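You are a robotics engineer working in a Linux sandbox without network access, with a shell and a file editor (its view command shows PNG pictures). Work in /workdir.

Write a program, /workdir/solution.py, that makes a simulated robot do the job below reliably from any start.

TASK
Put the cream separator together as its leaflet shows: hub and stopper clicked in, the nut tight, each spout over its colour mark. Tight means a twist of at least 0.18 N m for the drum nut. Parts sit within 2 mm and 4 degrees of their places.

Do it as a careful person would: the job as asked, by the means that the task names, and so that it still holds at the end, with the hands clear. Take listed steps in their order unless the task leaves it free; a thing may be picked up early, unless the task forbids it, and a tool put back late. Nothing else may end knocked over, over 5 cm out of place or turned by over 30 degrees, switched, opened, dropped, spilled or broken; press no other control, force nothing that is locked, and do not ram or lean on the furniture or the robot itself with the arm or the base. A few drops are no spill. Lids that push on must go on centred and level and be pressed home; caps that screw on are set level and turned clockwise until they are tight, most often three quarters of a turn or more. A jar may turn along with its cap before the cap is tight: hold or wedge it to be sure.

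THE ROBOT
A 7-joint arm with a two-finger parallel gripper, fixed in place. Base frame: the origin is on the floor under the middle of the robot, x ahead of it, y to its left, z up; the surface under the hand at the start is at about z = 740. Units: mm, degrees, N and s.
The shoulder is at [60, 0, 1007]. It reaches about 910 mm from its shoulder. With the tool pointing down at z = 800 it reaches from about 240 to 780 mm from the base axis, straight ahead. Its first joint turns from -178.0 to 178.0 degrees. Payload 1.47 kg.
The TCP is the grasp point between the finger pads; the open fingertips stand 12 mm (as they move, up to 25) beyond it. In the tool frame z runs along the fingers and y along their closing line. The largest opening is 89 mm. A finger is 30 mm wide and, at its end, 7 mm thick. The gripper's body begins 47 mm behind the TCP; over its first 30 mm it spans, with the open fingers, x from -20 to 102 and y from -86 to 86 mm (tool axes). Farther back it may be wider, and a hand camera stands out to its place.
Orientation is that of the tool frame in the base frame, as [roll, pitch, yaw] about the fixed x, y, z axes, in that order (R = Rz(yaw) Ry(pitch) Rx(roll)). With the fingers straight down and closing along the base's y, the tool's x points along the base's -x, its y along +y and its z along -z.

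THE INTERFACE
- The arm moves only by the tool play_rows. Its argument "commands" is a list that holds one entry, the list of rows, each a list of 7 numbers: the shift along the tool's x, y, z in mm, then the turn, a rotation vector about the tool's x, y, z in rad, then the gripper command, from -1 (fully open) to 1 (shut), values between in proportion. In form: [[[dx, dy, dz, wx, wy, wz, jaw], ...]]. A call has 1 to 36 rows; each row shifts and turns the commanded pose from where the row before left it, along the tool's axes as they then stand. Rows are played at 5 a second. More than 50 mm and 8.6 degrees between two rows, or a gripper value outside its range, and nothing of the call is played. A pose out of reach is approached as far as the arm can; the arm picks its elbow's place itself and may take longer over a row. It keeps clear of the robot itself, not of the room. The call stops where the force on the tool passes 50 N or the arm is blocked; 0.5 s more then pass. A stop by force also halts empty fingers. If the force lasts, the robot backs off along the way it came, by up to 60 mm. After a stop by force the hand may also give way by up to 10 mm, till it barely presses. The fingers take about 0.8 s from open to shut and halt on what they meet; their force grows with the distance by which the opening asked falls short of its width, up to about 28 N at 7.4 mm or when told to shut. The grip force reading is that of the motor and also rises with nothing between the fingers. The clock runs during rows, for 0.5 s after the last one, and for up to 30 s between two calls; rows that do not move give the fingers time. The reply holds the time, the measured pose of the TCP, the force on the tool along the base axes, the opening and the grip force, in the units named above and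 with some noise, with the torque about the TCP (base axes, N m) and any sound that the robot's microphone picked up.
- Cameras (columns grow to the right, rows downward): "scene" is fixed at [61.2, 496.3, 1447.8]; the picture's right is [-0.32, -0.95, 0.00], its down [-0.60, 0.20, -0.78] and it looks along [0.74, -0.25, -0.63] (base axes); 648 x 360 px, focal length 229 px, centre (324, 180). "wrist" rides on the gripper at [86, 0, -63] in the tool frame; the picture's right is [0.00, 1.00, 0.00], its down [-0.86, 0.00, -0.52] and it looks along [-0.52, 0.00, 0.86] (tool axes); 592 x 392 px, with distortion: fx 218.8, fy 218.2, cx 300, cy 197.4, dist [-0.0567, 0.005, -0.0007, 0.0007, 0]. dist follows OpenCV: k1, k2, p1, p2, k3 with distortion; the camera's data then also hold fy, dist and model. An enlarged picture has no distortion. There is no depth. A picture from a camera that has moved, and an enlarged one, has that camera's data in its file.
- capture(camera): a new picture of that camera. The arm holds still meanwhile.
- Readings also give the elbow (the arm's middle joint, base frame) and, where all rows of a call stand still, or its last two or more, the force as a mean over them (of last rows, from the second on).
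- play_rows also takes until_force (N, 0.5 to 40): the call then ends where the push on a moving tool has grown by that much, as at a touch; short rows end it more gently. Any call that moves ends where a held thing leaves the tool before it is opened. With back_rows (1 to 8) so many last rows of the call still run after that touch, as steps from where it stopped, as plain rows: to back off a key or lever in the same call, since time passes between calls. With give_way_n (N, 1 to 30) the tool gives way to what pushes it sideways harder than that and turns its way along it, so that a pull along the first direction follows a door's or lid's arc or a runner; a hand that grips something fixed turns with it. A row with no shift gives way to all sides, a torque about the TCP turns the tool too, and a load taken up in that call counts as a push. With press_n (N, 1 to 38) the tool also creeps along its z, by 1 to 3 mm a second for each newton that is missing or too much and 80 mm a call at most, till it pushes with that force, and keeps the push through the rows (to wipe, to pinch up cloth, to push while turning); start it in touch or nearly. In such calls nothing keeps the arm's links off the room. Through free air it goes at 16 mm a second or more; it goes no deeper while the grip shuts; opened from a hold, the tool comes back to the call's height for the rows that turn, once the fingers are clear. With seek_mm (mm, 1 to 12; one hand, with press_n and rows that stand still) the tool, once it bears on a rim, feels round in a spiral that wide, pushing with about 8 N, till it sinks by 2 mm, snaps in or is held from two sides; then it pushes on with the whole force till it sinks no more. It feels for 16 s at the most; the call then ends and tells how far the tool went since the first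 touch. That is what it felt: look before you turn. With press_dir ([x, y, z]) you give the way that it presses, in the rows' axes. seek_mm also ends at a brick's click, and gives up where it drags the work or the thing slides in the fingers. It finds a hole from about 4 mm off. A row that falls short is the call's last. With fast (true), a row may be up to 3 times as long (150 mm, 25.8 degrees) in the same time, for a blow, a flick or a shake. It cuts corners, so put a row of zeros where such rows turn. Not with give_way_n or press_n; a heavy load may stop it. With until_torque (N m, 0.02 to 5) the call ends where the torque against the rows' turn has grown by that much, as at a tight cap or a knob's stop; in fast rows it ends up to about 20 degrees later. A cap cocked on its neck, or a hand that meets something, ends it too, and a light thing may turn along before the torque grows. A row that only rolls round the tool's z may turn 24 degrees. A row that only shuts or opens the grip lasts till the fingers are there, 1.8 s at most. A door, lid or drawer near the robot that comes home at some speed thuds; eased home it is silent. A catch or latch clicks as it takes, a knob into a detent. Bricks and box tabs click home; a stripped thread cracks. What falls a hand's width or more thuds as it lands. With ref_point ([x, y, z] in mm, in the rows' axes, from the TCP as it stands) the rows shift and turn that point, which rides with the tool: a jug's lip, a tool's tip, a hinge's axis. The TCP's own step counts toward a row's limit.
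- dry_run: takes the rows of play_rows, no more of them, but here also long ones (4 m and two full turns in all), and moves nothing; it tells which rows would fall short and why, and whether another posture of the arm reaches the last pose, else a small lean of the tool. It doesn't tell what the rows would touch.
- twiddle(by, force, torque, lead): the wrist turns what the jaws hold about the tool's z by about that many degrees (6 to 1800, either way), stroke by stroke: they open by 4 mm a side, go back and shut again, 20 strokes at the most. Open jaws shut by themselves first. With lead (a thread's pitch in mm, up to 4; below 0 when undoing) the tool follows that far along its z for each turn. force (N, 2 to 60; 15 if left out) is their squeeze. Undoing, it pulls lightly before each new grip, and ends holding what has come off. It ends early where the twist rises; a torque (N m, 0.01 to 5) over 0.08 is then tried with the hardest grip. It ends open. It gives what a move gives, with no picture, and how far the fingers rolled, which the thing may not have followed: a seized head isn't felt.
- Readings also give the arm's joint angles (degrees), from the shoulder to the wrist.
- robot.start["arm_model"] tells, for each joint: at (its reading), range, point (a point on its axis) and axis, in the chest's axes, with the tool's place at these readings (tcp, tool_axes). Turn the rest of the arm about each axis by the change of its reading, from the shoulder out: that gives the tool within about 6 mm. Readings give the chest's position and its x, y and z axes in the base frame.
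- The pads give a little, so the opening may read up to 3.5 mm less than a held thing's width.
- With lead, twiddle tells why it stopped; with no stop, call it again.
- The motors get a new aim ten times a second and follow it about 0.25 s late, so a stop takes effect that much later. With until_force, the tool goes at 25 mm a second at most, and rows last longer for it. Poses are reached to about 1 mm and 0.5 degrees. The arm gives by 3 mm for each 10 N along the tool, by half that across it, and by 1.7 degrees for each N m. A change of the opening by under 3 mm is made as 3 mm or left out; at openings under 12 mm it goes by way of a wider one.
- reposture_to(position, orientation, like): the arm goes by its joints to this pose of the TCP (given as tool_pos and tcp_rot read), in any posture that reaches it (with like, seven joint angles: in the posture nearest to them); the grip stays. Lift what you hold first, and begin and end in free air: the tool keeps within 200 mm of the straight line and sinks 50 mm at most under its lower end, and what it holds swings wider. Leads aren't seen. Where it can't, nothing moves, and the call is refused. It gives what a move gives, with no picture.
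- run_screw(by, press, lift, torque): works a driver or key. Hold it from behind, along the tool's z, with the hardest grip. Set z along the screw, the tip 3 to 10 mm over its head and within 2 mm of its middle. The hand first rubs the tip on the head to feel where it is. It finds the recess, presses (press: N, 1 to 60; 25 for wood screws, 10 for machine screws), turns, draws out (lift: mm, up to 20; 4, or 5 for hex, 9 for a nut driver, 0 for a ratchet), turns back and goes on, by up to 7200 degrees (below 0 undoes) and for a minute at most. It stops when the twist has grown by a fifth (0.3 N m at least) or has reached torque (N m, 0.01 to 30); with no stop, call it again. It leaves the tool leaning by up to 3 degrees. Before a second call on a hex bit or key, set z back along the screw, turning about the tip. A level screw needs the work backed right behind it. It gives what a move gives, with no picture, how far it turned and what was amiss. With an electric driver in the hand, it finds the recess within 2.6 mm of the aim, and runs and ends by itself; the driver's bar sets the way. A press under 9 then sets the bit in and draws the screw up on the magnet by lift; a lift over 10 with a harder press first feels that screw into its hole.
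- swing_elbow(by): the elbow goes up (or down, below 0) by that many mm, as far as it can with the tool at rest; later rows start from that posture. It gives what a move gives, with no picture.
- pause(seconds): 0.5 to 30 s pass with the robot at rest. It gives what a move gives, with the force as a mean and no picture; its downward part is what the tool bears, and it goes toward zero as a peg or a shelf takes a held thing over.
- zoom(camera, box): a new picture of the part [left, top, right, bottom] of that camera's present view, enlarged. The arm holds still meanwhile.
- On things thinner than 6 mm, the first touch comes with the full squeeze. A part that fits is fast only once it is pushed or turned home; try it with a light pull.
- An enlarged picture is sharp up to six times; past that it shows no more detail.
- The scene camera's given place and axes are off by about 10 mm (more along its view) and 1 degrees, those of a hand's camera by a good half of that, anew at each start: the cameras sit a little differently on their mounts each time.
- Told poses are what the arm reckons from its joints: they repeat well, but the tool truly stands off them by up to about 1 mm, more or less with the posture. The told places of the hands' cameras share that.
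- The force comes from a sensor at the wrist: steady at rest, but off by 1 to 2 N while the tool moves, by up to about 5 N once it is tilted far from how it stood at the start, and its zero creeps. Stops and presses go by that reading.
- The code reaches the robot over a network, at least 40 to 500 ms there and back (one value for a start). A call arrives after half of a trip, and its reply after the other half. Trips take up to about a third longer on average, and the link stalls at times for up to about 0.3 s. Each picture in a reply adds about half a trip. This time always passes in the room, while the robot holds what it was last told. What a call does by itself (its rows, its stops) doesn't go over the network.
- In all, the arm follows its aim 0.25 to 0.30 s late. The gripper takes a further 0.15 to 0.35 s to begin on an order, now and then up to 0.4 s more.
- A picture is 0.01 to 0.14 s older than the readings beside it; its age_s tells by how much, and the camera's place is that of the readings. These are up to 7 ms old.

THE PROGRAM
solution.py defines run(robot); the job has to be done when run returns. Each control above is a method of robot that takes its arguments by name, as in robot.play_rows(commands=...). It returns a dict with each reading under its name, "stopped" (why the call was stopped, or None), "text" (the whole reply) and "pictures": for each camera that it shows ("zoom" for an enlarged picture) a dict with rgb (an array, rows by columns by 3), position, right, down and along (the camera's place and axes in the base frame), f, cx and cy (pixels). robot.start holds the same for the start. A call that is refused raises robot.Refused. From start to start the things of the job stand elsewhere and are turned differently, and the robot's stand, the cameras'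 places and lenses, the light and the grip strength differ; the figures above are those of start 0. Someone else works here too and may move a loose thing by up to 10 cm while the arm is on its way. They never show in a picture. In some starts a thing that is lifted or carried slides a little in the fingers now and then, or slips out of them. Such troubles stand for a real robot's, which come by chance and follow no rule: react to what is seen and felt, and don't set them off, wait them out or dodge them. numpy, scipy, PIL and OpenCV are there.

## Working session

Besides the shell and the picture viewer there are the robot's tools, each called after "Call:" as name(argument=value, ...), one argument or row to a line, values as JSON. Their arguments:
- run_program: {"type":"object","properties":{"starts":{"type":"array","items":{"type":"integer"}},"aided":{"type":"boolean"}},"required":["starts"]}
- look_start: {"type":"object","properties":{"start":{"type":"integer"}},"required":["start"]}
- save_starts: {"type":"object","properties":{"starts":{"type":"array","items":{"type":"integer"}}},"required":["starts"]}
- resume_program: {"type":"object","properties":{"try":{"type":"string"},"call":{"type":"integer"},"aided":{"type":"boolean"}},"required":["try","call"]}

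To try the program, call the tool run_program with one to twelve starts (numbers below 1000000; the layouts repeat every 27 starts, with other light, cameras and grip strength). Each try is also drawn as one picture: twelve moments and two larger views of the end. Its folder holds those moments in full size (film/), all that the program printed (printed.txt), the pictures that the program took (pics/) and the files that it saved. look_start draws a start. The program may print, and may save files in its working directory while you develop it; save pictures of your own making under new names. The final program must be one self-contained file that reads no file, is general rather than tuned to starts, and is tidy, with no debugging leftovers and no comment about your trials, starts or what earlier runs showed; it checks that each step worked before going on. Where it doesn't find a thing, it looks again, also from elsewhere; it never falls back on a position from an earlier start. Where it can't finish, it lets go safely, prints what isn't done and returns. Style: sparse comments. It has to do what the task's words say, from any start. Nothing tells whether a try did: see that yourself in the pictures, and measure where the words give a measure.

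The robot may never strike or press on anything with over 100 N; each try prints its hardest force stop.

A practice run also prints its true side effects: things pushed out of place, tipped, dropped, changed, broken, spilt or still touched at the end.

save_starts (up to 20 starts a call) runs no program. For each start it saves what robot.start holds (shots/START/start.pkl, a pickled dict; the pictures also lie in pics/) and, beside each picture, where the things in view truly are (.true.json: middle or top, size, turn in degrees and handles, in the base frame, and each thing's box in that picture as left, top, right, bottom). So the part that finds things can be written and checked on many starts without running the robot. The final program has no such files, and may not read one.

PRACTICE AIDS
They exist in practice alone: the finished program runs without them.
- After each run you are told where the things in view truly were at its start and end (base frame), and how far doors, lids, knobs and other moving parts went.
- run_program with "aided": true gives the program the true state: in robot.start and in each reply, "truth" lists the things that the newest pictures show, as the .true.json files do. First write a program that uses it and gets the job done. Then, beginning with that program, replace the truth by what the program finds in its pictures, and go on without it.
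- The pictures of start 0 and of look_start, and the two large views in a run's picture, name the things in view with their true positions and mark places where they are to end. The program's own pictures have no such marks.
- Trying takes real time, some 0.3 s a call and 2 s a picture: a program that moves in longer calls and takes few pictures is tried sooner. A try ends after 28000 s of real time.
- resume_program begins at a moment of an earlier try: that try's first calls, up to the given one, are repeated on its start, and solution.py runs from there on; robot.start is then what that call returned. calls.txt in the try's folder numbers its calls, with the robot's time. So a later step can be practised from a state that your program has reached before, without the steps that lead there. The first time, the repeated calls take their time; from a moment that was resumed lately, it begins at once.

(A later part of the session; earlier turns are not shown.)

```bash
cd /workdir && cat src/e_scene.py src/g_grips.py src/f_arm.py
```

```text
# ---------------------------------------------------------------- what is where

class Scene:
    def __init__(self, shoulder):
        self.shoulder = shoulder
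        self.boards, self.borders, self.screens, self.loose = [], [], [], []
        self.base, self.built = None, [(HOUSING, Pose())]
        self.unknown_top = TABLE + 105

    @property
    def tower(self):
        return [Thing(shape, self.base * place) for shape, place in self.built] if self.base else []

    @property
    def pegs(self):
        return [Thing(PEG, board * Pose(p)) for board in self.boards[:1] for p in PEGS]

    @property
    def showing(self):
        """The parts of the tower that are not shut in by others."""
        shapes = {shape for shape, _ in self.built}
        hidden = {GASKET, DISC, NECKED} if HOOD in shapes else set()
        hidden |= {HUB, HOOD, NUT} if CHAMBER in shapes else set()
        hidden |= {FLOAT} if BOWL in shapes else set()
        return [(shape, place) for shape, place in self.built if shape not in hidden]

    @property
    def ring(self):
        """The uppermost of the tower's wide parts."""
        return [(shape, place) for shape, place in self.built if shape.radius > 50][-1]

    @property
    def top(self):
        return max(place.p[2] + shape.height for shape, place in self.built)

    def others(self, but=None):
        standing = [Thing(shape, self.base * place) for shape, place in self.showing] if self.base else []
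        return [thing for thing in self.loose + standing if thing is not but]

    def under_seat(self, thing, height):
        """Whether the thing would be inside what is already built, up to that height."""
        d = thing.middle - self.base(thing.shape.middle + UP * height)
        return norm(d[:2]) < 15 and d[2] < -3

    def lay_out(self, boards, views):
        """Takes the boards' places and finds the leaflets behind them and the wall beside them."""
        self.boards = boards
        leaflet, wall = np.array([[(-330, 0, 0), (330, 200, 310)]]), np.array([[(-900, 0, 0), (900, 200, 900)]])
        self.borders = [find_border(board, 0, views) for board in boards] + [find_border(boards[1], -90, views)]
        self.screens = [(border * Pose(R=turn(X_AXIS, -25)), leaflet) for border in self.borders[:2]]
        self.screens.append((self.borders[2], wall))
        self.screens.append((Pose(self.shoulder), np.array([[(-80, -80, -300), (80, 80, 120)]])))

    def place_boards(self, views):
        groups = [(BOARDS[0], Pose()), *((PEG, Pose(p)) for p in PEGS)], [(BOARDS[1], Pose())]
        for i, parts in enumerate(groups):
            pose, share = fit(parts, self.boards[i], views, 5., (6, 6, .02, .01, 2), self.others())
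            if share > .2:
                self.boards[i] = pose

    def floors(self):
        table = np.array([[(-2000, -2000, 0), (2000, 2000, self.unknown_top or TABLE)]])
        return [(Pose(), table)] + [(pose, board.bars) for pose, board in zip(self.boards, BOARDS)]

    def on_table(self, points):
        left, right, side = (border.local(points) for border in self.borders)
        behind = np.where(np.abs(left[..., 0]) < np.abs(right[..., 0]), left[..., 1], right[..., 1]) > 10
        x, y, _ = np.moveaxis(self.boards[0].local(points), -1, 0)
        return ~behind & (side[..., 1] < 10) & (y > -230) & (x > -300)

    def level(self, points):
        """The height of the surface at each point."""
        level = np.full(points.shape[:-1], TABLE)
        for pose, board in zip(self.boards, BOARDS):
            p = pose.local(points)[..., :2]
            for low, high in board.bars:
                level[np.all((p > low[:2]) & (p < high[:2]), -1)] = MAT + high[2]
        return level

    def free_places(self, shape, R):
        """Flat places where the shape has room in that orientation, each with how much."""
        left, right = self.boards
        spots = np.array([left((0, depth, 0)) * (1 - along) + right((0, depth, 0)) * along
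                          for along, depth in product(np.linspace(-.2, 1.2, 41), range(-120, 181, 20))])
        foot = np.unique(np.round((shape.cloud - shape.middle) @ R.T * [1, 1, 0] / 8), axis=0) * 8
        under = spots[:, None] + foot + 5 * unit(foot)
        levels = self.level(under)
        flat = (np.ptp(levels, axis=1) == 0) & (left.local(under)[..., 1].min(1) > -150)
        taken = cKDTree(np.vstack([thing.cloud for thing in self.others() + self.pegs])[:, :2])
        free = np.minimum(taken.query(under[flat, :, :2], distance_upper_bound=45)[0].min(1), 45)
        return [(Pose(at_height(spot - R @ shape.middle, level - shape.lowest(R)), R), gap)
                for spot, level, gap in zip(spots[flat], levels[flat, 0], free) if gap > 6]


class Room:
    """Tells how far the hand, and what it holds, would keep from everything else."""

    def __init__(self, scene, but=None):
        self.points = np.vstack([t.cloud for t in scene.others(but) + scene.pegs] + [np.zeros((0, 3))])
        self.floors, self.screens = scene.floors(), scene.screens

    @staticmethod
    def nearest(points, pose, boxes, far=60):
        p = pose.local(points)
        p = p[np.all((p > boxes[:, 0].min(0) - far) & (p < boxes[:, 1].max(0) + far), 1)]
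        return box_distance(p, boxes).min(initial=far)

    def clearance(self, points, measure=height_over):
        return min(measure(pose.local(points), boxes).min() for pose, boxes in self.floors)

    def floor(self, tool, opening):
        """How far the finger ends would keep above the surfaces."""
        return self.clearance(tool(finger_ends(opening)))

    def grounded(self, thing, ray):
        """The thing's pose, moved along the line of sight so that it neither sinks into a surface nor hovers."""
        cloud = thing.cloud
        height = self.clearance(cloud, box_distance) + .5
        if height > 0 and len(self.points) and cKDTree(self.points).query(cloud)[0].min() < 5 + height:
            return thing.pose
        return thing.pose.shifted(-ray * (height - np.clip(height, -.5, .5)) * (abs(height) < 5) / max(ray[2], .5))

    def gaps(self, tool, opening, held=None, links=None):
        """The gap to things and the gap to the surfaces beneath."""
        boxes = hand_boxes(opening)
        outline = tool(np.vstack([corners(boxes).reshape(-1, 3), finger_ends(opening)]))
        gap = self.nearest(self.points, tool, boxes)
        if held:
            outline = np.vstack([outline, (tool * held.pose)(held.shape.cloud[::3])])
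            gap = min(gap, self.nearest(self.points, tool * held.pose, held.shape.bounds))
        if links is not None:
            gap = min(gap, self.forearm_gap(links))
        gap = min([gap] + [self.nearest(outline, *screen) - 3 for screen in self.screens])
        return gap, self.clearance(outline)

    def forearm_gap(self, links):
        spine, girth = np.vstack([np.linspace(links[3], links[5], 7), links[6]]), np.r_[[65] * 5, 75, 85, 60]
        tall = self.points[self.points[:, 2] > spine[:, 2].min() - 150][::4]
        return min((norm(tall[:, None] - spine) - girth).min(initial=100), (spine[:, 2] - girth).min() - MAT,
                   *((box_distance(pose.local(spine), boxes) - girth + 5).min() for pose, boxes in self.screens[:3]))


# ---------------------------------------------------------------- ways to take a part

class Grip(NamedTuple):
    radius: float     # of the point between the pads
    height: float     # of that point over the part's base
    reaches: tuple    # how far the finger ends may go beyond that point
    width: float
    slack: float      # how much wider the fingers come in
    lean: float       # the most that the hand may lean about the closing line
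    cost: float = 0.

    @property
    def opening(self):
        return self.width + self.slack

    @property
    def parting(self):
        """The opening at which the part is let go."""
        return 0. if self.slack < 0 else 14. if self.shallow and self.radius else self.width + 8

    def fits(self, opening):
        """Whether fingers that stand so far apart can be holding the part by this grip."""
        return abs(opening - self.width + .5) < (3.5 if self.width > 6 else 2.6)

    @property
    def shallow(self):
        """So low a rim that the fingers have to go right down to the surface."""
        return self.reaches[-1] <= 3


RIM = Grip(0, 2, (6, 4, 2), 50, 8, 12)
RAISED_RIM = Grip(0, 1.4, (10, 8), 50, 10, 0, 2)
BORE = Grip(0, 0, (3.3,), 14, -14, 32)
ENDS = Grip(0, 35, (6, 4.5), 70.5, 10, 0, 12)
GRIPS = {
    HUB: [Grip(0, 52, (14, 9, 6), 18, 16, 80), Grip(0, 68, (9,), 16, 16, 80, 1), Grip(0, 42, (9, 6), 18, 16, 80, 4)],
    GASKET: [Grip(26.7, 3, (3,), 8.8, 7.2, 0)],
    DISC: [RIM, RAISED_RIM, Grip(0, 2, (4, 2), 50, 8, 40, 8)],
    NECKED: [RIM, RAISED_RIM, Grip(0, 22, (3.5,), 24.6, 10, 20, 2)],
    HOOD: [Grip(0, 22, (15, 10), 62, 12, 40), Grip(0, 51, (5.5,), 35, 10, 20, 2)],
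    NUT: [Grip(0, 9, (7, 5), 34, 10, 36)],
    SKIM: [Grip(55.2, 36, (20, 16, 12), 4.6, 16, 30)],
    CREAM: [Grip(55.2, 36, (20, 14), 4.6, 16, 30)],
    CHAMBER: [Grip(55.2, 26, (14,), 4.6, 16, 48)],
    FLOAT: [Grip(0, 12, (5,), 48, 10, 36)],
    BOWL: [Grip(0, 21, (9,), 21.6, 14, 16), Grip(77.8, 60, (11,), 4.5, 16, 36, 3)],
    STOPPER: [Grip(0, 60, (9, 6.5, 4.5), 22, 12, 72), Grip(0, 32, (6, 4), 10.4, 14, 0, 5), ENDS],
}


# An overturned part may first be set down at these tilts; a disc is rolled upright from there.
HALFWAY = {DISC: (30, 55, 68, 76), NECKED: (30, 55, 66, 76), HOOD: (90,), NUT: (90,), FLOAT: (90,)}


class Grasp(NamedTuple):
    grip: Grip
    tool: Pose        # in the part's frame
    reach: float
    cost: float


def grasps(thing):
    """All the ways to take the thing as it lies."""
    up = thing.pose.R[2]
    upright, lying = up[2] > .6, abs(up[2]) <= .6
    if not lying:
        up = UP * np.sign(up[2])
    found = []
    for grip in GRIPS[thing.shape]:
        turns, flips = range(0, 360 if grip.radius else 180, 15), (0, 180)
        if grip is ENDS:
            turns, leans, flips = bearing(up) + np.arange(216, 325, 6), (80, 90, 100) * int(lying), (90, 270)
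        elif upright:
            leans = [lean for lean in range(-80, 81, 4) if abs(lean) <= grip.lean
                     and (abs(lean) < 10 or lean % 8 == 0 or abs(lean) > grip.lean - 4)]
        elif lying:
            turns = [bearing(up) + 90 + roll for roll in (0, -12, 12, -24, 24, -36, 36)]
            leans = [side * lean for lean in range(30, 151, 6) for side in (-1, 1)]
        else:
            leans = [side * lean for lean in range(112, 141, 4) for side in (-1, 1)]
        for yaw, lean, flip, reach in product(turns, leans, flips, grip.reaches if upright or not grip.shallow else ()):
            R = tool_down(yaw - 90, lean) @ turn(UP, flip)
            slope = np.arctan2(-R[:, 0] @ up, -R[:, 2] @ up)
            if abs(slope) > np.radians(62 if lying else 69):
                continue
            overturn = (thing.shape in HALFWAY and not upright) * abs((-lean if flip else lean) - 12)
            if overturn > 130:
                continue
            sine, cosine = max(abs(np.sin(slope)), 1e-6), np.cos(slope)
            side = np.clip(15 - reach * (1 - .6 * cosine) / sine, 0, 10)
            if grip.shallow:
                side = np.clip(15 - (reach - 1.7) / sine, 0, 13.5)
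            depth = (reach - (15 - side) * sine) / cosine
            pad = np.array([np.sign(slope) * side, 0, finger_tip(grip.width) - depth])
            cost = grip.cost + (np.degrees(slope) / (.45 * grip.lean + 6 if upright else 40)) ** 2
            cost += overturn / 10 + 1.5 * grip.reaches.index(reach) + (abs(R[:, 1] @ up) / .3) ** 2
            cost += (reach < 3) * np.clip(1.5 * abs(lean) - 6, 0, 9)
            found.append(Grasp(grip, Pose(heading(yaw) * grip.radius + UP * grip.height - R @ pad, R), reach, cost))
    return found


def cheapest(costs, extra):
    """The index with the least sum of cost and extra(index), working out few extras; None if all are infinite."""
    best, least = None, np.inf
    for i in np.argsort(costs):
        if costs[i] >= least:
            break
        total = costs[i] + extra(i)
        if total < least:
            best, least = i, total
    return best, least


def crowding(gap, least, ample):
    return np.inf if gap < least else 8 * max(1 - (gap - least) / (ample - least), 0) ** 2


# ---------------------------------------------------------------- the arm

FULLY_OPEN = 88.8


class Kinematics:
    """The arm's joints, for telling beforehand which poses it reaches."""

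    def __init__(self, start):
        model = start['arm_model']
        self.rest, self.limits = np.radians(model['at']), np.radians(model['range'])
        self.points, self.axes = np.array(model['point']) + start['chest position'], unit(model['axis'])
        self.tool = reported_pose(start)
        self.cross = np.cross(np.eye(3)[None], self.axes[:, None])
        self.shoulder = self.points[0]

    def forward(self, q):
        R, t = np.tile(np.eye(3), (len(q), 1, 1)), np.zeros((len(q), 3))
        points, axes = [], []
        for point, axis, K, a in zip(self.points, self.axes, self.cross, (q - self.rest).T[..., None, None]):
            points.append(R @ point + t)
            axes.append(R @ axis)
            R = R @ (np.eye(3) + np.sin(a) * K + (1 - np.cos(a)) * (K @ K))
            t = points[-1] - R @ point
        return R @ self.tool.p + t, R @ self.tool.R, np.stack(points, 1), np.stack(axes, 1)

    def solve(self, p, R, q=None):
        """Joint angles for the poses, elbow up, and how ill each suits the arm (inf: out of reach)."""
        p, R = np.reshape(p, (-1, 3)), np.reshape(R, (-1, 3, 3))
        fresh = q is None
        if fresh:
            q = np.tile(np.radians([0., 10, 0, 100, 0, 80, 0]), (len(p), 1))
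            q[:, 0] = np.radians(bearing(p - 240 * R[:, :, 2] - self.shoulder))
            q[:, 6] = q[:, 0] - np.arctan2(R[:, 1, 0] + R[:, 0, 1], R[:, 0, 0] - R[:, 1, 1])
        q, free = np.array(q, float).reshape(-1, 7), [0, 1, 3, 4, 5, 6]
        for _ in range(24):
            now, axes_now, points, axes = self.forward(q)
            error = np.c_[p - now, 250 * rotvec(R @ axes_now.transpose(0, 2, 1))]
            J = np.concatenate([np.cross(axes, now[:, None] - points), 250 * axes], 2)[:, free]
            step = np.linalg.solve(J @ J.transpose(0, 2, 1) + 100 * np.eye(6), J @ error[..., None])[..., 0]
            q[:, free] += step * np.minimum(1, .4 / (np.abs(step).max(1, keepdims=True) + 1e-9))
            q[:, :6] = np.clip(q[:, :6], *self.limits[:6].T)
        if fresh:
            q[:, 6] = np.radians(wrap(np.degrees(q[:, 6])))
        a = np.degrees(q)
        strain = sum(np.maximum(x, 0) ** 2 for x in (
            (np.abs(a[:, 6]) - 135) / 22, (a[:, 3] - 128) / 14, (35 - a[:, 3]) / 15, (np.abs(a[:, 4]) - 70) / 30,
            (22 - a[:, 5]) / 12, (a[:, 5] - 125) / 20, (190 - norm((points[:, 4] - self.shoulder)[:, :2])) / 50))
        return q, np.where((norm(error) < 1) & (np.abs(a[:, 6]) < 168), strain, np.inf)

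    def reach(self, poses):
        return self.solve([pose.p for pose in poses], [pose.R for pose in poses])

    def links(self, q):
        return self.forward(q[None])[2][0]


class Arm:
    def __init__(self, robot):
        self.robot = robot
        self.kinematics = Kinematics(robot.start)
        self.jaw, self.offset, self.clicks, self.popped = -1., Pose(), 0, False
        self.note(robot.start)

    def note(self, reply):
        pose, self.opening = reported_pose(reply), reply['grip_width']
        self.aim = self.pose = Pose(pose.p + self.offset.p, self.offset.R @ pose.R)
        self.joints = np.radians(reply['joint angles'])
        self.force = np.array(reply.get('mean force', reply['wrist_force']), float)
        self.twist = reply['wrist_torque'][2]
        self.stopped = reply['stopped']
        heard = ' '.join(line for line in reply['text'].splitlines() if line.startswith('heard'))
        clicked = 'snap' in heard or 'click' in heard
        self.clicks, self.popped = self.clicks + clicked, 'pop' in heard or (self.popped and not clicked)

    def rows(self, poses, step, degrees=8.):
        rows, here = [], self.aim
        for pose in poses:
            twist = rotvec(here.R.T @ pose.R)
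            count = int(max(norm(pose.p - here.p) / step, np.degrees(norm(twist)) / degrees)) + 1
            for i in range(count):
                shift = (pose.p - here.p) @ here.R @ spin(twist * i / count) / count
                rows.append([*shift, *twist / count, self.jaw])
            here = pose
        return rows

    def play(self, rows, **options):
        """Plays the rows; tells whether they ran to their end."""
        for i in range(0, len(rows), 36):
            part, aim = np.array(rows[i:i + 36], float), self.aim
            self.note(self.robot.play_rows(commands=[part.tolist()], **options))
            if self.stopped:
                break
            for row in part:
                aim = aim * Pose(row[:3], spin(row[3:6]))
            # Rows go on from the commanded pose, which the measured one only scatters about.
            off, twist = self.pose.p - aim.p, rotvec(self.pose.R @ aim.R.T)
            if norm(off) < 2.2 and np.degrees(norm(twist)) < 1:
                share = .3 * (np.abs(part[:, :3]).sum() > 2)
                self.aim = Pose(aim.p + share * off, spin(share * twist) @ aim.R)
        return not self.stopped

    def move(self, *poses, step=20.):
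        return self.play(self.rows(poses, step))

    def shift(self, d):
        return self.move(self.aim.shifted(d), step=10.)

    def trim(self, pose):
        """The joints scatter a little at each move: steps on until they happen to stand very near the pose."""
        for _ in range(12):
            off = pose.p - self.pose.p
            if norm(off[:2]) < .35 and abs(off[2]) < .8:
                break
            self.play([[*(.5 * off @ self.pose.R), 0, 0, 0, self.jaw]])

    def ease_off(self, direction, slowly, then):
        """Moves along a direction, one stretch slowly and then a further one."""
        first, second = (self.aim.shifted(direction * d) for d in (slowly, then))
        self.play(self.rows([first], slowly / 4) + self.rows([second], 10.))

    def feel(self, *poses, force=3., step=2.):
        """Moves slowly until the tool meets something; tells whether it did."""
        return not self.play(self.rows(poses, step, 2.), until_force=force)

    def rest(self, rows=1, **options):
        self.play([[0, 0, 0, 0, 0, 0, self.jaw]] * rows, **options)

    def grip(self, opening):
        self.jaw = float(np.clip(1 - 2 * opening / FULLY_OPEN, -1, 1))
        for _ in range(3):
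            self.rest()
            if not self.stopped:
                break

    def jump(self, pose, joints):
        angles = Rotation.from_matrix(pose.R).as_euler('xyz', degrees=True)
        try:
            self.note(self.robot.reposture_to(
                position=pose.p.tolist(), orientation=angles.tolist(), like=np.degrees(joints).tolist()))
        except self.robot.Refused:
            return False
        return not self.stopped
```

```bash
cd /workdir && cat src/h_worker.py
```

```text
# ---------------------------------------------------------------- moving about and looking

class Mishap(Exception):
    """Something is not as it was taken to be; the step can be tried again."""


class Stuck(Exception):
    """The job can't go on."""


def slant(toward, degrees):
    """A direction that points down, tipped toward a bearing."""
    return heading(toward) * np.sin(np.radians(degrees)) - UP * np.cos(np.radians(degrees))


def around(centre, reach, height=0.):
    return centre + np.vstack([heading(np.arange(0, 360, 30.)) * reach + UP * z for z in (0, height)])


class Worker:
    def __init__(self, robot):
        self.robot, self.arm, self.camera = robot, Arm(robot), Camera(robot.start)
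        self.kinematics = self.arm.kinematics
        self.scene = Scene(self.kinematics.shoulder)
        self.held, self.grip, self.shots, self.last_seen = None, None, [], {}

    def azimuth(self, point):
        return bearing(point - self.scene.shoulder)

    def effort(self, poses, *others):
        """Joint angles for the poses and what it costs to get there, and to the poses beside them."""
        q, cost = self.kinematics.reach(poses)
        cost = cost + np.abs(q - self.arm.joints) @ [.5, .2, 0, .2, .3, .3, .35]
        for beside in others:
            cost += .5 * self.kinematics.solve([b.p for b in beside], [b.R for b in beside], q)[1]
        return q, cost

    def choose(self, poses, costs=0., least=20., ample=45., opening=None):
        room = Room(self.scene)
        q, effort = self.effort(poses)
        best, _ = cheapest(costs + effort, lambda i: crowding(min(room.gaps(
            poses[i], opening or self.arm.opening, self.held, self.kinematics.links(q[i]))), least, ample))
        if best is None:
            raise Mishap('there is no room for the hand')
        return poses[best]

    def open_to(self, opening):
        """Sets the empty fingers' opening, rising first to where they meet nothing."""
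        arm, room = self.arm, Room(self.scene)
        widths = np.linspace(arm.opening, opening, 5)[1:]
        rise = next((z for z in range(0, 120, 15)
                     if all(room.gaps(arm.pose.shifted(UP * z), width)[0] > 1 for width in widths)), 0)
        if rise:
            arm.shift(UP * rise)
        arm.grip(opening)

    def check_hold(self):
        """If the load is gone, opens the fingers, as they may have closed on something else."""
        arm = self.arm
        if self.held and 'left the tool' in (arm.stopped or ''):
            arm.rest(4)
        if self.held and arm.opening < .45 * self.grip.width:
            shape, self.held = self.held.shape, None
            arm.grip(self.grip.parting)
            back = (self.last_seen[shape] - arm.pose.p) * [1, 1, 0]
            self.last_seen[shape] = arm.pose.p + unit(back) * min(norm(back), 80)
            raise Mishap(f'the {shape.name} slipped out of the fingers')

    def route(self, goal):
        """A way to the goal on which the joints turn evenly, raised where it passes over things."""
        arm, room = self.arm, Room(self.scene)
        end = self.kinematics.reach([goal])[0][0]
        count = int(max(norm(goal.p - arm.pose.p) / 25, np.abs(end - arm.joints)[4:].max() / .13,
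                        abs(wrap(self.azimuth(goal.p) - self.azimuth(arm.pose.p))) / 3)) + 2
        t = np.linspace(0, 1, count)[:, None]
        q = arm.joints + t * (end - arm.joints)
        p, R, links, _ = self.kinematics.forward(q)
        sag = np.linspace(arm.pose.p[2], goal.p[2], count) - p[:, 2]
        p += ((1 - t) * (arm.pose.p - p[0]) + t * (goal.p - p[-1])) * [1, 1, 0] + UP * sag[:, None]
        R[0], R[-1] = arm.pose.R, goal.R

        def gap(i, lift=0):
            return min(room.gaps(Pose(p[i] + UP * lift, R[i]), arm.opening, self.held, links[i] + UP * (sag[i] + lift)))

        way = np.r_[0, np.cumsum(norm(np.diff(p, axis=0)) + 100 * norm(np.diff(R[..., 0], axis=0)))]
        need = np.minimum(np.minimum(gap(0) + .3 * way, gap(-1) + .3 * (way[-1] - way)), 26) - 1
        lifts = np.array([next((z for z in range(0, 330, 15) if gap(i, z) >= need[i]), 0) for i in range(count)])
        last = gap(-1)
        z = np.pad(np.where(lifts > 0, p[:, 2] + lifts, 0), 1)
        z = np.maximum(p[:, 2], np.max([z[:-2], z[1:-1], z[2:]], 0))
        p[:, 2] = np.minimum(np.maximum.accumulate(z), np.maximum.accumulate(z[::-1])[::-1])
        for _ in range(5):
            far = ~np.isfinite(self.kinematics.solve(p, R, q)[1]) & (norm((p - self.scene.shoulder)[:, :2]) > 550)
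            if not far.any():
                break
            p[far] -= 10 * heading(self.azimuth(p[far]))
        return [Pose(*pose) for pose in zip(p, R)] + [goal], end, last

    def travel(self, goal):
        arm = self.arm
        for attempt in range(4):
            path, joints, gap = self.route(goal)
            path.reverse()
            slow = 1
            while gap < 35 and slow < len(path) and norm(path[slow].p - goal.p) < 35 - gap:
                slow += 1
            if gap >= 35:
                arm.move(*path[::-1], step=36.)
            elif arm.move(*path[:slow - 1:-1], step=36.):
                arm.feel(*path[slow - 1::-1], force=8., step=5.)
            self.check_hold()
            off = max(norm(arm.pose.p - goal.p), 2 * angle(arm.pose.R.T, goal.R.T).max())
            if off < 3:
                return
            if arm.stopped and 'force' in arm.stopped:
                arm.shift(UP * 30)
                raise Mishap('the hand met something on its way')
            if attempt and arm.shift(UP * 80):
                arm.jump(goal.shifted(UP * 80), joints)
        raise Mishap('the arm does not get there')

    def photo(self, points=None):
        height, width = self.camera.picture['rgb'].shape[:2]
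        box = [0, 0, width, height] if points is None else self.camera.box(self.arm.pose, points)
        view = View(self.robot.zoom(camera='wrist', box=box)['pictures']['zoom'], self.camera, self.arm.opening)
        self.shots.append((self.arm.pose, view.told))
        return view

    def in_sight(self, tool, points):
        """The share of the points that the camera would see from that pose of the tool."""
        eye, load = tool * self.camera.mount, tool * self.held.pose
        x, y, z = eye.local(points).T
        hidden = boxes_block(hand_boxes(self.arm.opening)[:13], tool.local(points), self.camera.mount.p)
        hidden |= self.held.shape.blocks(load.local(points), load.local(eye.p))
        return np.mean((np.abs(x) < 1.1 * z) & (np.abs(y) < .8 * z) & ~hidden)

    def look(self, points, along, distance=270., aim=(0, -.2), yaw=None):
        """Brings the camera to see the points along about that direction, and takes a picture."""
        target, mount, poses, costs = (points.min(0) + points.max(0)) / 2, self.camera.mount, [], []
        while self.held and aim[1] > -.65 and not self.in_sight(Pose(), mount([[0, 300 * aim[1] + 60, 300]])):
            aim = 0, aim[1] - .15
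        for turned, pitch, more in product(range(0, 360, 15), range(-30, 70, 10), (0, 50, 110)):
            R = tool_down(turned, pitch)
            eye = Pose(R=R) * mount
            ray = eye.R @ unit([*aim, 1])
            poses.append(Pose(target - (distance + more) * ray - eye.p, R))
            cost = (angle(ray, along) / 8) ** 2 + more / 20 + (0 if yaw is None else (wrap(turned - yaw) / 20) ** 2)
            for shape, pose in self.scene.tower[::4]:
                if norm((pose.p - target)[:2]) > 90:
                    line = np.linspace(target, target - distance * ray, 12) - pose.p
                    cost += 3 * np.any((norm(line[:, :2]) < 90) & (line[:, 2] < shape.height))
            costs.append(cost)
        if not self.held and self.arm.jaw > -1:
            self.open_to(FULLY_OPEN)
        self.travel(self.choose(poses, np.array(costs), 35., 60.))
        return self.photo(points)

    def scan(self, spots, sides=(-70, 70), reach=125.):
        views = []
        for side in sides:
            views += [self.look(around(spot, reach, 30), slant(self.azimuth(spot) + side, 20)) for spot in spots]
            spots = spots[::-1]
        return views

    def sweep(self, azimuths, height):
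        """Wide pictures of the table, looking out from the robot."""
        views = []
        for azimuth in sorted(azimuths, key=lambda azimuth: abs(azimuth - self.azimuth(self.arm.pose.p))):
            pose = Pose(at_height(self.scene.shoulder, height) + 450 * heading(azimuth), tool_down(azimuth, 36))
            if self.arm.jump(pose, self.kinematics.reach([pose])[0][0]):
                views.append(self.photo())
        return views

    def get_bearings(self):
        """Finds the boards and the housing, and on the housing the camera's true place."""
        scene, views = self.scene, []
        grid, overview = level_grid(at_height(scene.shoulder, MAT), 800), SceneView(self.robot.start, self.camera)
        green = grid[colour_share('green', [overview], grid, 9) > .5]
        middle = self.azimuth(np.vstack([green, self.arm.pose.p]).mean(0))
        for spread, height in (24, 1030), (12, 1075), (32, 1060):
            views += self.sweep([middle - spread, middle, middle + spread], height)
            views += self.sweep([self.azimuth(board.p) for board in find_boards(views, scene.shoulder)], height + 20)
            boards = find_boards(views, scene.shoulder)
            if boards:
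                found = [thing for view in views for thing in find_housing(view, (boards[0].p + boards[1].p) / 2, 400)]
                if found:
                    break
        else:
            raise Stuck('the boards and the housing were not found')
        scene.lay_out(boards, views)
        self.align_camera(max(found, key=lambda thing: thing.score * thing.views[0].scale(thing.middle)).pose.p)
        self.arm.offset = self.camera.register(self.shots)
        self.arm.rest()
        scene.lay_out(find_boards(views, scene.shoulder) or boards, views)

    def align_camera(self, spot):
        stations = [(-130, 15, 230, (.45, -.3)), (-80, 25, 200, (-.5, -.25)), (-30, 20, 300, (.7, -.45)),
                    (10, -10, 190, (0, -.1)), (50, 25, 290, (-.7, -.4)), (95, 5, 210, (0, -.45)),
                    (140, 20, 240, (.3, -.1))]
        sightings = []
        for _ in range(6):
            for yaw, tip, distance, aim in stations:
                yaw += self.azimuth(spot)
                view = self.look(around(at_height(spot, TABLE), 100, 100), slant(yaw + 180, tip), distance, aim, yaw)
                for thing in find_housing(view, spot, 130):
                    sightings.append((view, view.pose.local(thing.pose((0, 0, 90)))))
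                    spot = thing.pose.p
            stations.reverse()
            if len(sightings) >= 6:
                spot, errors = calibrate(self.camera, sightings[-9:])
                far = [view for (view, _), error in zip(sightings[-9:], errors) if error < 2.2]
                if len(far) > .8 * len(errors):
                    if self.align_closely(spot, far):
                        return
                    sightings = []
        raise Stuck('the housing could not be measured')

    def align_closely(self, spot, far):
        """Adds views from as near as the work is done; tells whether the housing stood still for them."""
        near = []
        for yaw in (-135, -45, 45, 135)[::1 if self.arm.joints[6] > 0 else -1]:
            self.travel(Pose(spot + UP * 130, tool_down(self.azimuth(spot) + yaw)))
            near.append(self.photo(around(spot + UP * 90, 62)))
        self.scene.base = Pose(refine_camera(self.camera, far + near, spot))
        return all(judge(HOUSING, self.scene.base, [view], (), 1., (.2, .2, .2, .1)).score > .25 for view in near)

    def survey(self, shapes, sides=(-70, 70), lost=()):
        """Looks over the whole table for the shapes; takes what it finds as the loose things."""
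        scene = self.scene
        left, right = scene.boards
        spots = [left((x, y, 0)) for x, y in ((-105, -100), (-105, 115), (105, -100), (105, 115))]
        spots += [(left((0, 150, 0)) + right((0, 150, 0))) / 2]
        spots += [right((x, y, 0)) for x, y in ((-95, 110), (-95, -95), (105, 110), (105, -95))]
        views = self.scan(spots, sides)
        scene.boards = find_boards(views, scene.shoulder) or scene.boards
        self.place_tower(views_of(scene.tower[0], views), 8.)
        scene.loose, scene.unknown_top = [], None
        self.take_in(shapes, views, level_grid(at_height((left.p + right.p) / 2, TABLE + 6), 620), lost)
        scene.place_boards(views)
        return views

    def search(self, shapes, spot, sides):
        """Looks around a spot for the shapes, and adds what it finds to the loose things."""
        spot = at_height(spot, TABLE + 6)
        self.take_in(shapes, self.scan([spot], sides, 140.), level_grid(spot, 200), shapes)

    def take_in(self, shapes, views, grid, lost):
        """Adds what the views show of the shapes to the loose things; doubtful finds get a second look."""
        scene, ghosts = self.scene, []
        for _ in range(3):
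            found, shapes = detect(shapes, views, grid, scene.others() + ghosts, lost, scene.on_table(grid)), []
            scene.loose += found
            for thing in found:
                sunk = Room(scene).clearance(thing.cloud, box_distance) < -3
                doubtful = sunk or thing.shape in lost or thing.score < .5 or len(thing.views) < 2
                if doubtful and not self.look_again(thing):
                    scene.loose.remove(thing)
                    ghosts.append(thing)
                    shapes.append(thing.shape)

    def look_again(self, thing):
        """Measures a thing from a further side, as one picture tells its distance badly; tells whether it is there."""
        (shape, pose), others = thing, self.scene.others(thing)
        ray = unit(thing.middle - thing.views[0].pose.p)
        view = self.look(around(thing.middle, shape.extent + 25), slant(bearing(ray) + 120, 15), 210.)
        thing.views = views = [view] + thing.views[:2]
        nearest = best_of([judge(shape, pose.shifted(d * ray), views, others) for d in range(-18, 19, 6)])
        thing.pose = settle(nearest, views, others, tries=10).pose
        twice = any(other.shape is shape and thing.overlaps(other) for other in others)
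        return not twice and judge(shape, thing.pose, [view], others, 2., (1, 1, 1, 2)).score > .33

    def search_tower(self, shape, height):
        """Looks for a part that hangs on the tower or lies in it; it can't be lower on the axis than its seat."""
        scene, things = self.scene, []
        points = around(scene.base.p + UP * 70, 50 + shape.radius, scene.top - 70 + shape.height)
        views = [self.look(points, slant(self.azimuth(scene.base.p) + side, 25), 230.) for side in (125, -125)]
        self.place_tower(views)
        for level in np.arange(scene.top, scene.ring[1].p[2] + scene.ring[0].height - 40, -20):
            grid = level_grid(scene.base.p + UP * level, 48)
            for guess in guesses(shape, views, grid, {0, 25, 50, *shape.rests, *shape.falls}, 3):
                things.append(settle(guess, views, scene.others(), ()))
        lowest = height + 6 * (shape is DISC)
        return [thing for thing in things if thing.score > .48 and not scene.under_seat(thing, lowest)]

    def place_tower(self, views, reach=3., others=()):
        """Brings the tower's place up to date; tells whether it showed there."""
        scene = self.scene
        starts = [scene.base] + [scene.base.shifted(heading(a) * reach) for a in range(0, 360, 90) if reach > 3]
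        slack = (10, 10, .02, .01, .01) if reach > 3 else (.6, .6, .03, .01, .01)
        pose, share = max((fit(scene.showing, start, views, 3., slack, [*scene.loose, *others]) for start in starts),
                          key=lambda result: result[1])
        if share > .25:
            scene.base = Pose(at_height(pose.p, scene.base.p[2]))
        return share > .25

    def gauge(self, turned=180):
        """Measures the tower's parts across two lines of sight, as that is where a picture is most exact."""
        scene = self.scene
        for _ in range(3):
            toward = self.azimuth(scene.base.p) + turned
            sides = sorted((toward - 45, toward + 45), key=lambda side: heading(side) @ self.arm.pose.p)
            points = around(scene.base.p, 85, scene.top)
            views = [self.look(points, slant(side, 38), 200 + scene.top / 2) for side in sides]
            if self.place_tower(views) and self.place_parts(views) and self.place_parts(views):
                return views
            self.find_tower()
        raise Stuck('the housing could not be measured')

    def as_shown(self, view):
        """The tower's place in one picture, which is off by a little and differently in each posture of the arm."""
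        scene = self.scene
        across = unit(np.cross(UP, view.pose.p - scene.base.p))
        fits = [fit(scene.showing, scene.base.shifted(d * across), [view], 2.5, (2, 2, .02, .01, .01), scene.loose)
                for d in (0, -2.5, 2.5)]
        return Pose(max(fits, key=lambda result: result[1])[0].p)

    def place_parts(self, views):
        scene, things, moves = self.scene, self.scene.others(), []
        across = np.array([unit(np.cross(UP, view.pose.p - scene.base.p)) for view in views])
        shifts = [self.as_shown(view).p - scene.base.p for view in views]
        for thing in things[len(scene.loose):]:
            others = [other for other in things if other is not thing]
            fits = [judge(thing.shape, thing.pose.shifted(shift), [view], others, 2.5, (2, 2, .02, .01))
                    for view, shift in zip(views, shifts)]
            seen = np.sum([found.pose.p - thing.pose.p for found in fits] * across, 1)
            sure = min(found.score for found in fits) > .17
            moves.append(np.linalg.solve(across.T @ across + .02 * np.eye(3), seen @ across) if sure else None)
        if moves[0] is None:
            return False
        scene.base = scene.base.shifted(moves[0])
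        for (shape, place), move in zip(scene.showing, moves):
            if shape in ROAMING and move is not None:
                place.p += move - moves[0]
        return True

    def find_tower(self):
        """Looks for the housing afresh, with all that is on it."""
        scene = self.scene
        spot, top = scene.base.p, scene.top
        for side in (180, 90, -90, 0):
            view = self.look(around(spot, 170, top), slant(self.azimuth(spot) + side, 15), 330.)
            shape, place = max(scene.showing, key=lambda part: (part[0].radius > 50, part[1].p[2]))
            for guess in guesses(shape, [view], level_grid(spot + place.p + UP * 4, 150), (0,), 3):
                scene.base = Pose(at_height(guess.middle, spot[2]), scene.base.R)
                if self.place_tower([view], 8.):
                    return
            scene.base = Pose(spot, scene.base.R)
        raise Stuck('the housing is no longer to be found')
```

```bash
cd /workdir && sed -n 1,400p src/i_job.py
```

```text
# ---------------------------------------------------------------- the job

STEPS = [(HUB, 84), (GASKET, 92), *((DISC, 94 + 5 * i) for i in range(5)), (NECKED, 119), (HOOD, 96), (NUT, 150),
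         (SKIM, 90), (CREAM, 126), (CHAMBER, 162), (FLOAT, 171), (BOWL, 188), (STOPPER, 198.5)]
# How far above its seat a part may be let go, and the push with which it is set down.
RELEASE = {HUB: (11, 7), GASKET: (2.5, 3), DISC: (None, 3), NECKED: (None, 3), HOOD: (2.5, 6), NUT: (11.5, 4),
           FLOAT: (5, 3), STOPPER: (8, 5)}
PRESSED = HUB, NUT, STOPPER
HOUSING_RIM, STEM_LEDGE, STEM_TOP = 96, 132, 164
TWIST, LEAST_TWIST = .32, .24
NUT_OPENING, CHUTE_WIDTH = 44., 19.8


def stance(shape, tool):
    """How a part stands to its seat when let go: the gasket tilts, to keep the fingers off the hub's stem."""
    if shape is not GASKET:
        return Pose()
    out = unit(tool.p * [1, 1, 0])
    return Pose().turned(turn(np.cross(UP, out), 28), out * shape.radius).shifted(-.5 * out)


class Job(Worker):
    def __init__(self, robot):
        super().__init__(robot)
        self.steps, self.marks, self.shunned = list(STEPS), {}, []
        self.as_taken, self.placed, self.twist = None, False, 0.

    # ------------------------------------------------------------ planning

    def find_mark(self, wanted):
        """Finds the bearing of a spout's mark, from as near its front as may be; anew if the housing was moved."""
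        scene, turns = self.scene, [0, 180, 90, -90, 30, 210, 120, -60]
        past_chute = 22 * any(shape.has_chute for shape, _ in scene.built)
        for squint in range(24, 64, 5):
            if wanted in self.marks and norm(self.marks[wanted][0] - scene.base.p) < 6:
                return
            views, past_chute = self.gauge(turns.pop(0)), -past_chute
            bases = [self.as_shown(view) for view in views]
            for shape, side in (SKIM, 225), (CREAM, 135):
                found = mark_bearing(shape.colour, views, bases, scene.loose + scene.tower[1:])
                if found is not None:
                    turns.insert(0, found + side + past_chute - self.azimuth(scene.base.p))
                    if min(abs(wrap(found - bearing(view.pose.p - scene.base.p))) for view in views) < squint:
                        self.marks[shape] = scene.base.p, found
        raise Stuck(f'the mark for the {wanted.name} was not found')

    def seat(self, shape, height):
        """Where a part belongs: in the ring beneath it, and as near the housing's axis as that allows."""
        ring = self.scene.ring[1].p
        p = self.scene.base.p + at_height(ring * (.6 if shape.radius > 50 else 1), height)
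        return Pose(p, turn(UP, self.marks[shape][1]) if shape.has_chute else np.eye(3))

    def seats(self, shape, height):
        if shape.has_chute:
            self.find_mark(shape)
            return [self.seat(shape, height)]
        return [self.seat(shape, height) * Pose(R=turn(UP, yaw)) for yaw in range(0, 360, 20)]

    def best_seat(self, shape, grip, tool, seats, room, costs=0.):
        """The tool's pose for setting down a part held that way, and its cost."""
        poses = [seat * stance(shape, tool) * tool for seat in seats]
        q, effort = self.effort(poses, [pose.shifted(UP * 90) for pose in poses])
        if shape:
            slope = angle(poses[0](self.camera.mount.p) - seats[0].p, UP)
            effort += crowding(85 - slope, 0, 30)
        lift = UP * {DISC: 6, NECKED: 6, NUT: 8, FLOAT: 1, GASKET: 3}.get(shape, 0)

        def extra(i):
            links, shifts = self.kinematics.links(q[i]), (lift, -55 * poses[i].axis)
            gap, floor = np.min([room.gaps(poses[i].shifted(d), grip.parting, links=links + d) for d in shifts], 0)
            return crowding(gap, -2, 4) + crowding(floor, -9, -2)

        best, cost = cheapest(effort + costs, extra)
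        return None if best is None else poses[best], cost

    def plan(self, thing, seats=()):
        """The best way to take the thing, such that it can also be set on one of the seats."""
        nested = any(shape is DISC and norm(pose.p - thing.pose.p) < 8 for shape, pose in self.scene.others(thing))
        ways = [way for way in grasps(thing) if not nested or way.reach <= 4]
        room, cloud, known = Room(self.scene, thing), thing.cloud, {}
        sunk = room.clearance(cloud, box_distance)
        sunk = max(sunk, -2) * (sunk < 2.5)
        tools = [thing.pose * way.tool for way in ways]
        q, costs = self.effort(tools, [t.shifted(UP * 50) for t in tools], [t.shifted(-55 * t.axis) for t in tools])
        for pose in self.shunned:
            costs += [6 * (norm(t.p - pose.p) < 15 and abs(t.R[:, 1] @ pose.R[:, 1]) > .95) for t in tools]

        def extra(i):
            grip, shut = ways[i].grip, tools[i]
            tool = shut.shifted(shut.axis * (finger_tip(grip.width) - finger_tip(grip.opening)))
            floor = min(room.floor(tool.shifted(-d * tool.axis), grip.opening) for d in (0, 5, 10, 16))
            floor = min(floor, room.floor(shut, grip.width)) - sunk
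            cost = crowding(floor, -1.6, -.3) if grip.shallow else crowding(floor, -.5, 3)
            if cost < np.inf:
                gap, floor = room.gaps(tool, grip.opening, links=self.kinematics.links(q[i]))
                cost += crowding(min(gap, floor + 9, room.gaps(shut, grip.width)[0] + 2), 0, 7)
            if cost < np.inf:
                cost += crowding(Room.nearest(cloud, tool, hand_boxes(grip.opening)), 1, 3)
                cost += crowding(Room.nearest(cloud, shut, hand_boxes(grip.width)), -2.5, -2)
                approach = [room.gaps(tool.shifted(-d * tool.axis), grip.opening) for d in (25, 55)]
                cost += crowding(np.min(approach), 0, 7)
            if seats and cost < np.inf:
                local = ways[i].tool
                key = i if thing.shape.has_chute else (grip, *np.round([*local.R[2], local.p[2], norm(local.p)], 2))
                if key not in known:
                    known[key] = self.best_seat(thing.shape, grip, local, seats, room)[1]
                cost += known[key]
            return cost

        best, cost = cheapest(costs + [way.cost for way in ways], extra)
        return (None if best is None else ways[best]), cost

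    # ------------------------------------------------------------ taking

    def locate(self, shape):
        """The loose thing of that shape that is best taken next, searching for it if need be."""
        scene = self.scene
        wanted = [step[0] for step in self.steps]
        for attempt in range(6):
            missing = list((Counter(wanted) - Counter(thing.shape for thing in scene.loose)).elements())
            if shape not in missing or (attempt > 3 and missing.count(shape) < wanted.count(shape)):
                return max((thing for thing in scene.loose if thing.shape is shape),
                           key=lambda thing: thing.middle[2] - .02 * norm(thing.middle - scene.base.p))
            spot = self.last_seen.get(shape)
            if attempt < 2 and spot is not None:
                self.search(missing, spot, (0, 180) if attempt else (-70, 70))
            elif attempt == 2 and spot is not None:
                scene.loose += sorted(self.search_tower(*self.steps[0]), key=lambda thing: thing.score)[-1:]
            elif 3 <= attempt < 5:
                self.survey(wanted, (-70, 70) if attempt == 3 else (0, 180), missing)
        raise Stuck(f'the {shape.name} was not found')

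    def forget(self, thing):
        self.scene.loose.remove(thing)
        self.last_seen[thing.shape] = thing.middle

    def confirm(self, thing):
        """Looks at the thing from where the hand is; tells how far it was from where it was thought."""
        view = self.photo(np.vstack([thing.cloud, around(thing.middle, thing.shape.extent + 15)]))
        others = self.scene.others(thing)
        levels = () if thing.middle[2] > TABLE + 80 else (TABLE, MAT, MAT + 8)
        now = settle(thing, [view], others, levels, 16)

        def distance(to):
            turned = min(angle(to.pose.axis, thing.pose.axis) / 2, 6 / (to.score + .01))
            return max(norm(to.middle - thing.middle), turned)

        moved = distance(now)
        if now.score < .33 or moved > 12:
            self.forget(thing)
            raise Mishap(f'the {thing.shape.name} is not where it was')
        if now.pose.tilt > 1 and thing.views and moved < 6:
            both = settle(now, [view] + thing.views[:2], others, levels, 6)
            if judge(now.shape, both.pose, [view], others, 1., (.3, .3, .3, .5)).score > .88 * now.score:
                now = both
        now.pose = Room(self.scene, thing).grounded(now, unit(view.pose.p - now.middle))
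        if now.shape.has_chute:
            aim_chute(now, [view] + thing.views[:2] * int(moved < 3), others)
        thing.views, moved = [view] + thing.views * int(moved < 6), distance(now)
        thing.pose = now.pose
        return moved

    def pick(self, thing, seats=(), choosy=False):
        """Takes the thing and lifts it; False if there is no way to, or, when choosy, only a poor one."""
        arm = self.arm
        for _ in range(4):
            way, cost = self.plan(thing, seats)
            if way is None or (choosy and cost > 18 and self.plan(thing)[1] < cost - 12):
                return False
            if abs(arm.opening - way.grip.opening) > 3:
                self.open_to(way.grip.opening)
            self.travel(thing.pose * way.tool * Pose(-55 * UP))
            if self.confirm(thing) < 2:
                break
        self.close_on(thing, way)
        self.forget(thing)
        held = arm.pose.inverse() * thing.pose
        self.hold(thing.shape, held.shifted(-Y_AXIS * (held * way.tool).p[1]), way.grip)
        arm.ease_off(UP, 12, 30)
        self.check_hold()
        if arm.popped or not way.grip.fits(arm.opening):
            arm.feel(arm.pose.shifted(-UP * 42))
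            self.let_go()
            raise Mishap(f'the {thing.shape.name} did not come away cleanly')
        return True

    def hold(self, shape, pose, grip):
        self.held, self.as_taken, self.grip = Thing(shape, pose), pose, grip

    def close_on(self, thing, way):
        grip, tool = way.grip, thing.pose * way.tool
        arm, axis = self.arm, tool.axis
        growth = finger_tip(grip.width) - finger_tip(grip.opening)
        touched = arm.feel(tool.shifted(-7 * axis), force=4., step=4.)
        if not touched:
            arm.move(tool.shifted(-7 * axis))
            touched = arm.feel(tool.shifted(axis * (growth + 1.5) * grip.shallow), step=1.2)
        short = (tool.p - arm.pose.p) @ axis + growth
        if not touched or short < 2 + way.reach - .7 * grip.reaches[-1]:
            if touched and not grip.shallow:
                arm.shift(-axis * growth)
            arm.grip(0)
            if grip.fits(arm.opening):
                return
            arm.grip(grip.opening)
        arm.shift(-55 * axis)
        self.shunned.append(tool)
        self.forget(thing)
        raise Mishap(f'the fingers did not get round the {thing.shape.name}')

    def lift_out(self, disc):
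        """Takes a hemmed-in disc by spreading the fingers' lowest corners in its bore; False if there is no way to."""
        arm, corner = self.arm, Pose((15, 0, -finger_tip(0)))
        if disc.shape not in (DISC, NECKED) or disc.pose.tilt > 40 or disc.middle[2] > TABLE + 80:
            return False

        def in_bore(R):
            return Pose(disc.pose((0, 0, disc.shape.height - BORE.reaches[0])), R) * corner

        self.open_to(BORE.opening)
        ways = [swing(UP, disc.pose.axis) @ tool_down(yaw, BORE.lean) for yaw in range(0, 360, 15)]
        R = self.choose([in_bore(R).shifted(UP * 12) for R in ways], 0., 4., 12.).R
        self.travel(in_bore(R) * Pose(-55 * UP))
        self.confirm(disc)
        over = in_bore(R).shifted(disc.pose.axis * 12)
        arm.feel(over, force=4., step=4.)
        arm.trim(over)
        arm.feel(in_bore(R), step=1.5)
        arm.grip(BORE.width)
        self.forget(disc)
        self.hold(disc.shape, arm.pose.inverse() * disc.pose, BORE)
        arm.ease_off(UP, 12, 40)
        if not self.sight_held(self.photo((arm.pose * self.held.pose)(disc.shape.cloud))):
            self.let_go()
            raise Mishap(f'the {disc.shape.name} did not come along')
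        return True

    def in_the_way(self, thing):
        """Loose things near the thing, the nearest first, each with whether it lies on it."""
        rows, own = [], thing.cloud[::2]
        for other in self.scene.loose:
            if other is not thing and norm(other.middle - thing.middle) < other.shape.extent + thing.shape.extent + 30:
                d = other.cloud[::2, None] - own
                rise = d[norm(d[..., :2]) < 2.5][:, 2]
                rows.append((norm(d).min(), other, np.sum(rise > 0) > 2 * np.sum(rise < 0) + 1))
        return [(other, on) for gap, other, on in sorted(rows, key=lambda row: row[0]) if gap < 30]

    def set_aside(self, thing, seats=()):
        """Moves the thing to where there is room, turned so that it can be taken to the seats."""
        if not (self.pick(thing) or self.lift_out(thing)):
            return False
        self.lay_down(seats)
        return True

    def resting_places(self):
        """The poses in which the held part could be left on the table, and their costs."""
        scene, (shape, own), places, costs = self.scene, self.held, [], []
        back = unit(own.axis * own.axis[2] - UP + 1e-6 * X_AXIS)
        rests = shape.rests + HALFWAY.get(shape, ()) * int(own.axis[2] > -.6)
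        for rest, yaw in product(np.radians(rests), range(0, 360, 30)):
            R = turn(UP, yaw) @ swing(own.axis * np.cos(rest) + back * np.sin(rest), UP) @ own.R
            for place, free in scene.free_places(shape, R) if (R @ own.R.T)[2, 2] < -.2 else ():
                cost = norm(place.p - self.arm.pose.p) / 150 + 8 * (1 - free / 45) ** 2
                cost += ((norm((place.p - scene.shoulder)[:2]) - 520) / 90) ** 2
                if rest:
                    cost += 3 + min(rest, 1.35) ** 7 * (shape in HALFWAY)
                    cost += (wrap(bearing(-place.axis) - self.azimuth(place.p)) / 90) ** 2
                places.append(place)
                costs.append(cost)
        order = np.argsort(costs)[:1500]
        return [places[i] for i in order], np.array(costs)[order]

    def lay_down(self, seats=()):
        scene, shape = self.scene, self.held.shape
        self.sight_held(self.photo((self.arm.pose * self.held.pose)(shape.cloud)))
        own, room, choices = self.held.pose, Room(scene), []
        places, costs = self.resting_places()
        while places and len(choices) < 12 and not (choices and choices[-1][0] < 12):
            goal = self.best_seat(None, self.grip, own.inverse(), places, room, costs)[0]
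            if goal is None:
                break
            laid = Thing(shape, goal * own)
            on_rim = shape in (DISC, NECKED) and laid.pose.tilt > 20
            choices.append((self.plan(laid, seats)[1] if seats and not on_rim else 0, goal, laid, on_rim))
            costs += [9 * (norm(at.p - laid.pose.p) < 70 and angle(at.axis, laid.pose.axis) < 20) for at in places]
        if not choices:
            raise Stuck(f'there is no room to lay down the {shape.name}')
        _, goal, laid, on_rim = min(choices, key=lambda choice: choice[0])
        self.travel(goal.shifted(UP * 20))
        self.arm.feel(goal.shifted(-UP * 3), force=2.5)
        self.check_hold()
        if not on_rim:
            scene.loose.append(laid)
        elif laid.pose.tilt > 60:
            self.roll_down(laid.pose)
        self.let_go()

    def roll_down(self, pose):
        """Lets a disc that stands on its rim turn between the fingers till it can only fall upright."""
        tilts = np.radians(np.linspace(pose.tilt, 45, 6))[:, None]
        arc = DISC.radius * (np.sin(tilts) * UP - np.cos(tilts) * heading(bearing(pose.axis)))
        self.arm.feel(*(self.arm.pose.shifted(p - arc[0] - 1.5 * UP) for p in arc), force=28., step=1.5)

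    def let_go(self):
        arm, shape = self.arm, self.held.shape
        self.last_seen[shape], self.held = (arm.pose * self.held.pose)(shape.middle), None
        arm.grip(self.grip.parting)
        arm.ease_off(UP if shape is GASKET else -arm.pose.axis, 20, 35)

    # ------------------------------------------------------------ putting on

    def sight_held(self, view):
        """Brings the held part's place in the fingers up to date; tells whether it showed there."""
        tool, (shape, pose) = view.tool, self.held
        pose, pads, others = tool * pose, tool((0, 0, finger_tip(self.grip.width) - 5)), self.scene.others()
        slack = (6, 3 if self.grip.radius else .4, 6, 8)
        best = polish(shape, pose, [view], others, slack, tool.R)
        if best.score < .58 and self.grip is not BORE:
            down = unit(tool.axis - UP)
            slid = [start.turned(turn(tool.R[:, 1], a), pads).shifted(d * down)
                    for start, slides in ((pose, (0, 6)), (tool * self.as_taken, range(0, 26, 5)))
                    for a in range(-30, 31, 10) for d in slides]
            slid = best_of([judge(shape, start, [view], others, 3., slack, tool.R) for start in slid])
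            slid = polish(shape, slid.pose, [view], others, slack, tool.R, 10)
            best = slid if slid.score > 1.1 * best.score else best
        if best.score > .25:
            if shape.has_chute:
                aim_chute(best, [view], others, 6.)
            self.held.pose = tool.inverse() * best.pose
        return best.score > .25

    def goal(self, height):
        """The tool's pose that sets the held part on its seat, turning it no more than needed."""
        shape, pose = self.held
        seat, tilt = self.seat(shape, height), stance(shape, pose.inverse())
        now = self.arm.pose * pose * tilt.inverse()
        return Pose(seat.p, seat.R if shape.has_chute else swing(now.axis, UP) @ now.R) * tilt * pose.inverse()

    def sight(self, height):
        """Sees the held part and the tower in one picture."""
        shape, pose = self.held
        if not self.grip.fits(self.arm.opening):
            self.lay_down()
            raise Mishap(f'the {shape.name} slid in the fingers')
        rim = around(self.scene.base.p + UP * max(height, HOUSING_RIM), 62)
        view = self.photo(np.vstack([(self.arm.pose * pose)(shape.cloud), rim]))
        self.sight_held(view)
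        return self.place_tower([view], others=[(shape, self.arm.pose * self.held.pose)])

    def viewpoint(self, over):
        """A pose near the one over the tower from which the hand and its load do not hide the tower's rim."""
        shape, place = self.scene.ring
        rim = around(self.scene.base(place((0, 0, shape.height))), shape.girth[-2])
        back = unit(over.R @ self.camera.mount.R[:, 1] * [1, 1, 0])
        poses = [over.shifted(back * d) for d in range(0, 151, 25)]
        costs = [12 * (1 - self.in_sight(pose, rim)) ** 2 + norm(pose.p - over.p) / 40 for pose in poses]
        return poses[np.argmin(costs + .3 * np.minimum(self.kinematics.reach(poses)[1], 99))]

    def carry_over(self, height):
        """Brings the held part over the tower; returns how far above its seat it then is."""
        scene, shape = self.scene, self.held.shape
        above = 26 if shape in (FLOAT, STOPPER) else max(scene.top - height + 12, 22)
        checked = False
        for _ in range(4):
            before = self.held.pose
            goal, _ = self.best_seat(shape, self.grip, before.inverse(), self.seats(shape, height), Room(scene))
            if goal is None:
                break
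            self.travel(self.viewpoint(goal.shifted(UP * (above + 25))))
            if not self.sight(height) and not checked:
                self.gauge()
                checked = True
            elif angle(before.axis, self.held.pose.axis) < 6:
                return above
        self.lay_down()
        raise Mishap(f'the {shape.name} lay badly in the fingers')

    def line_up(self, height, above):
        """Looks and corrects until the held part is straight over its seat."""
        arm = self.arm
        for looks in range(5):
            goal = self.goal(height).shifted(UP * above)
            off = max(norm(goal.p - arm.pose.p), angle(goal.R.T, arm.pose.R.T).max())
            if looks and off < 2.5:
                break
            if arm.feel(goal, force=5., step=5.):
                arm.shift(UP * 10)
            self.check_hold()
            self.sight(height)

    def put_on(self, height):
        shape = self.held.shape
        above = self.carry_over(height)
        for spread in (1.1, 2, 3):
            self.line_up(height, above)
            if shape.radius > 50:
                self.line_up(height, 15)
            if self.lower(height, spread * (1.8 if shape in (HUB, STOPPER) else 1)):
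```

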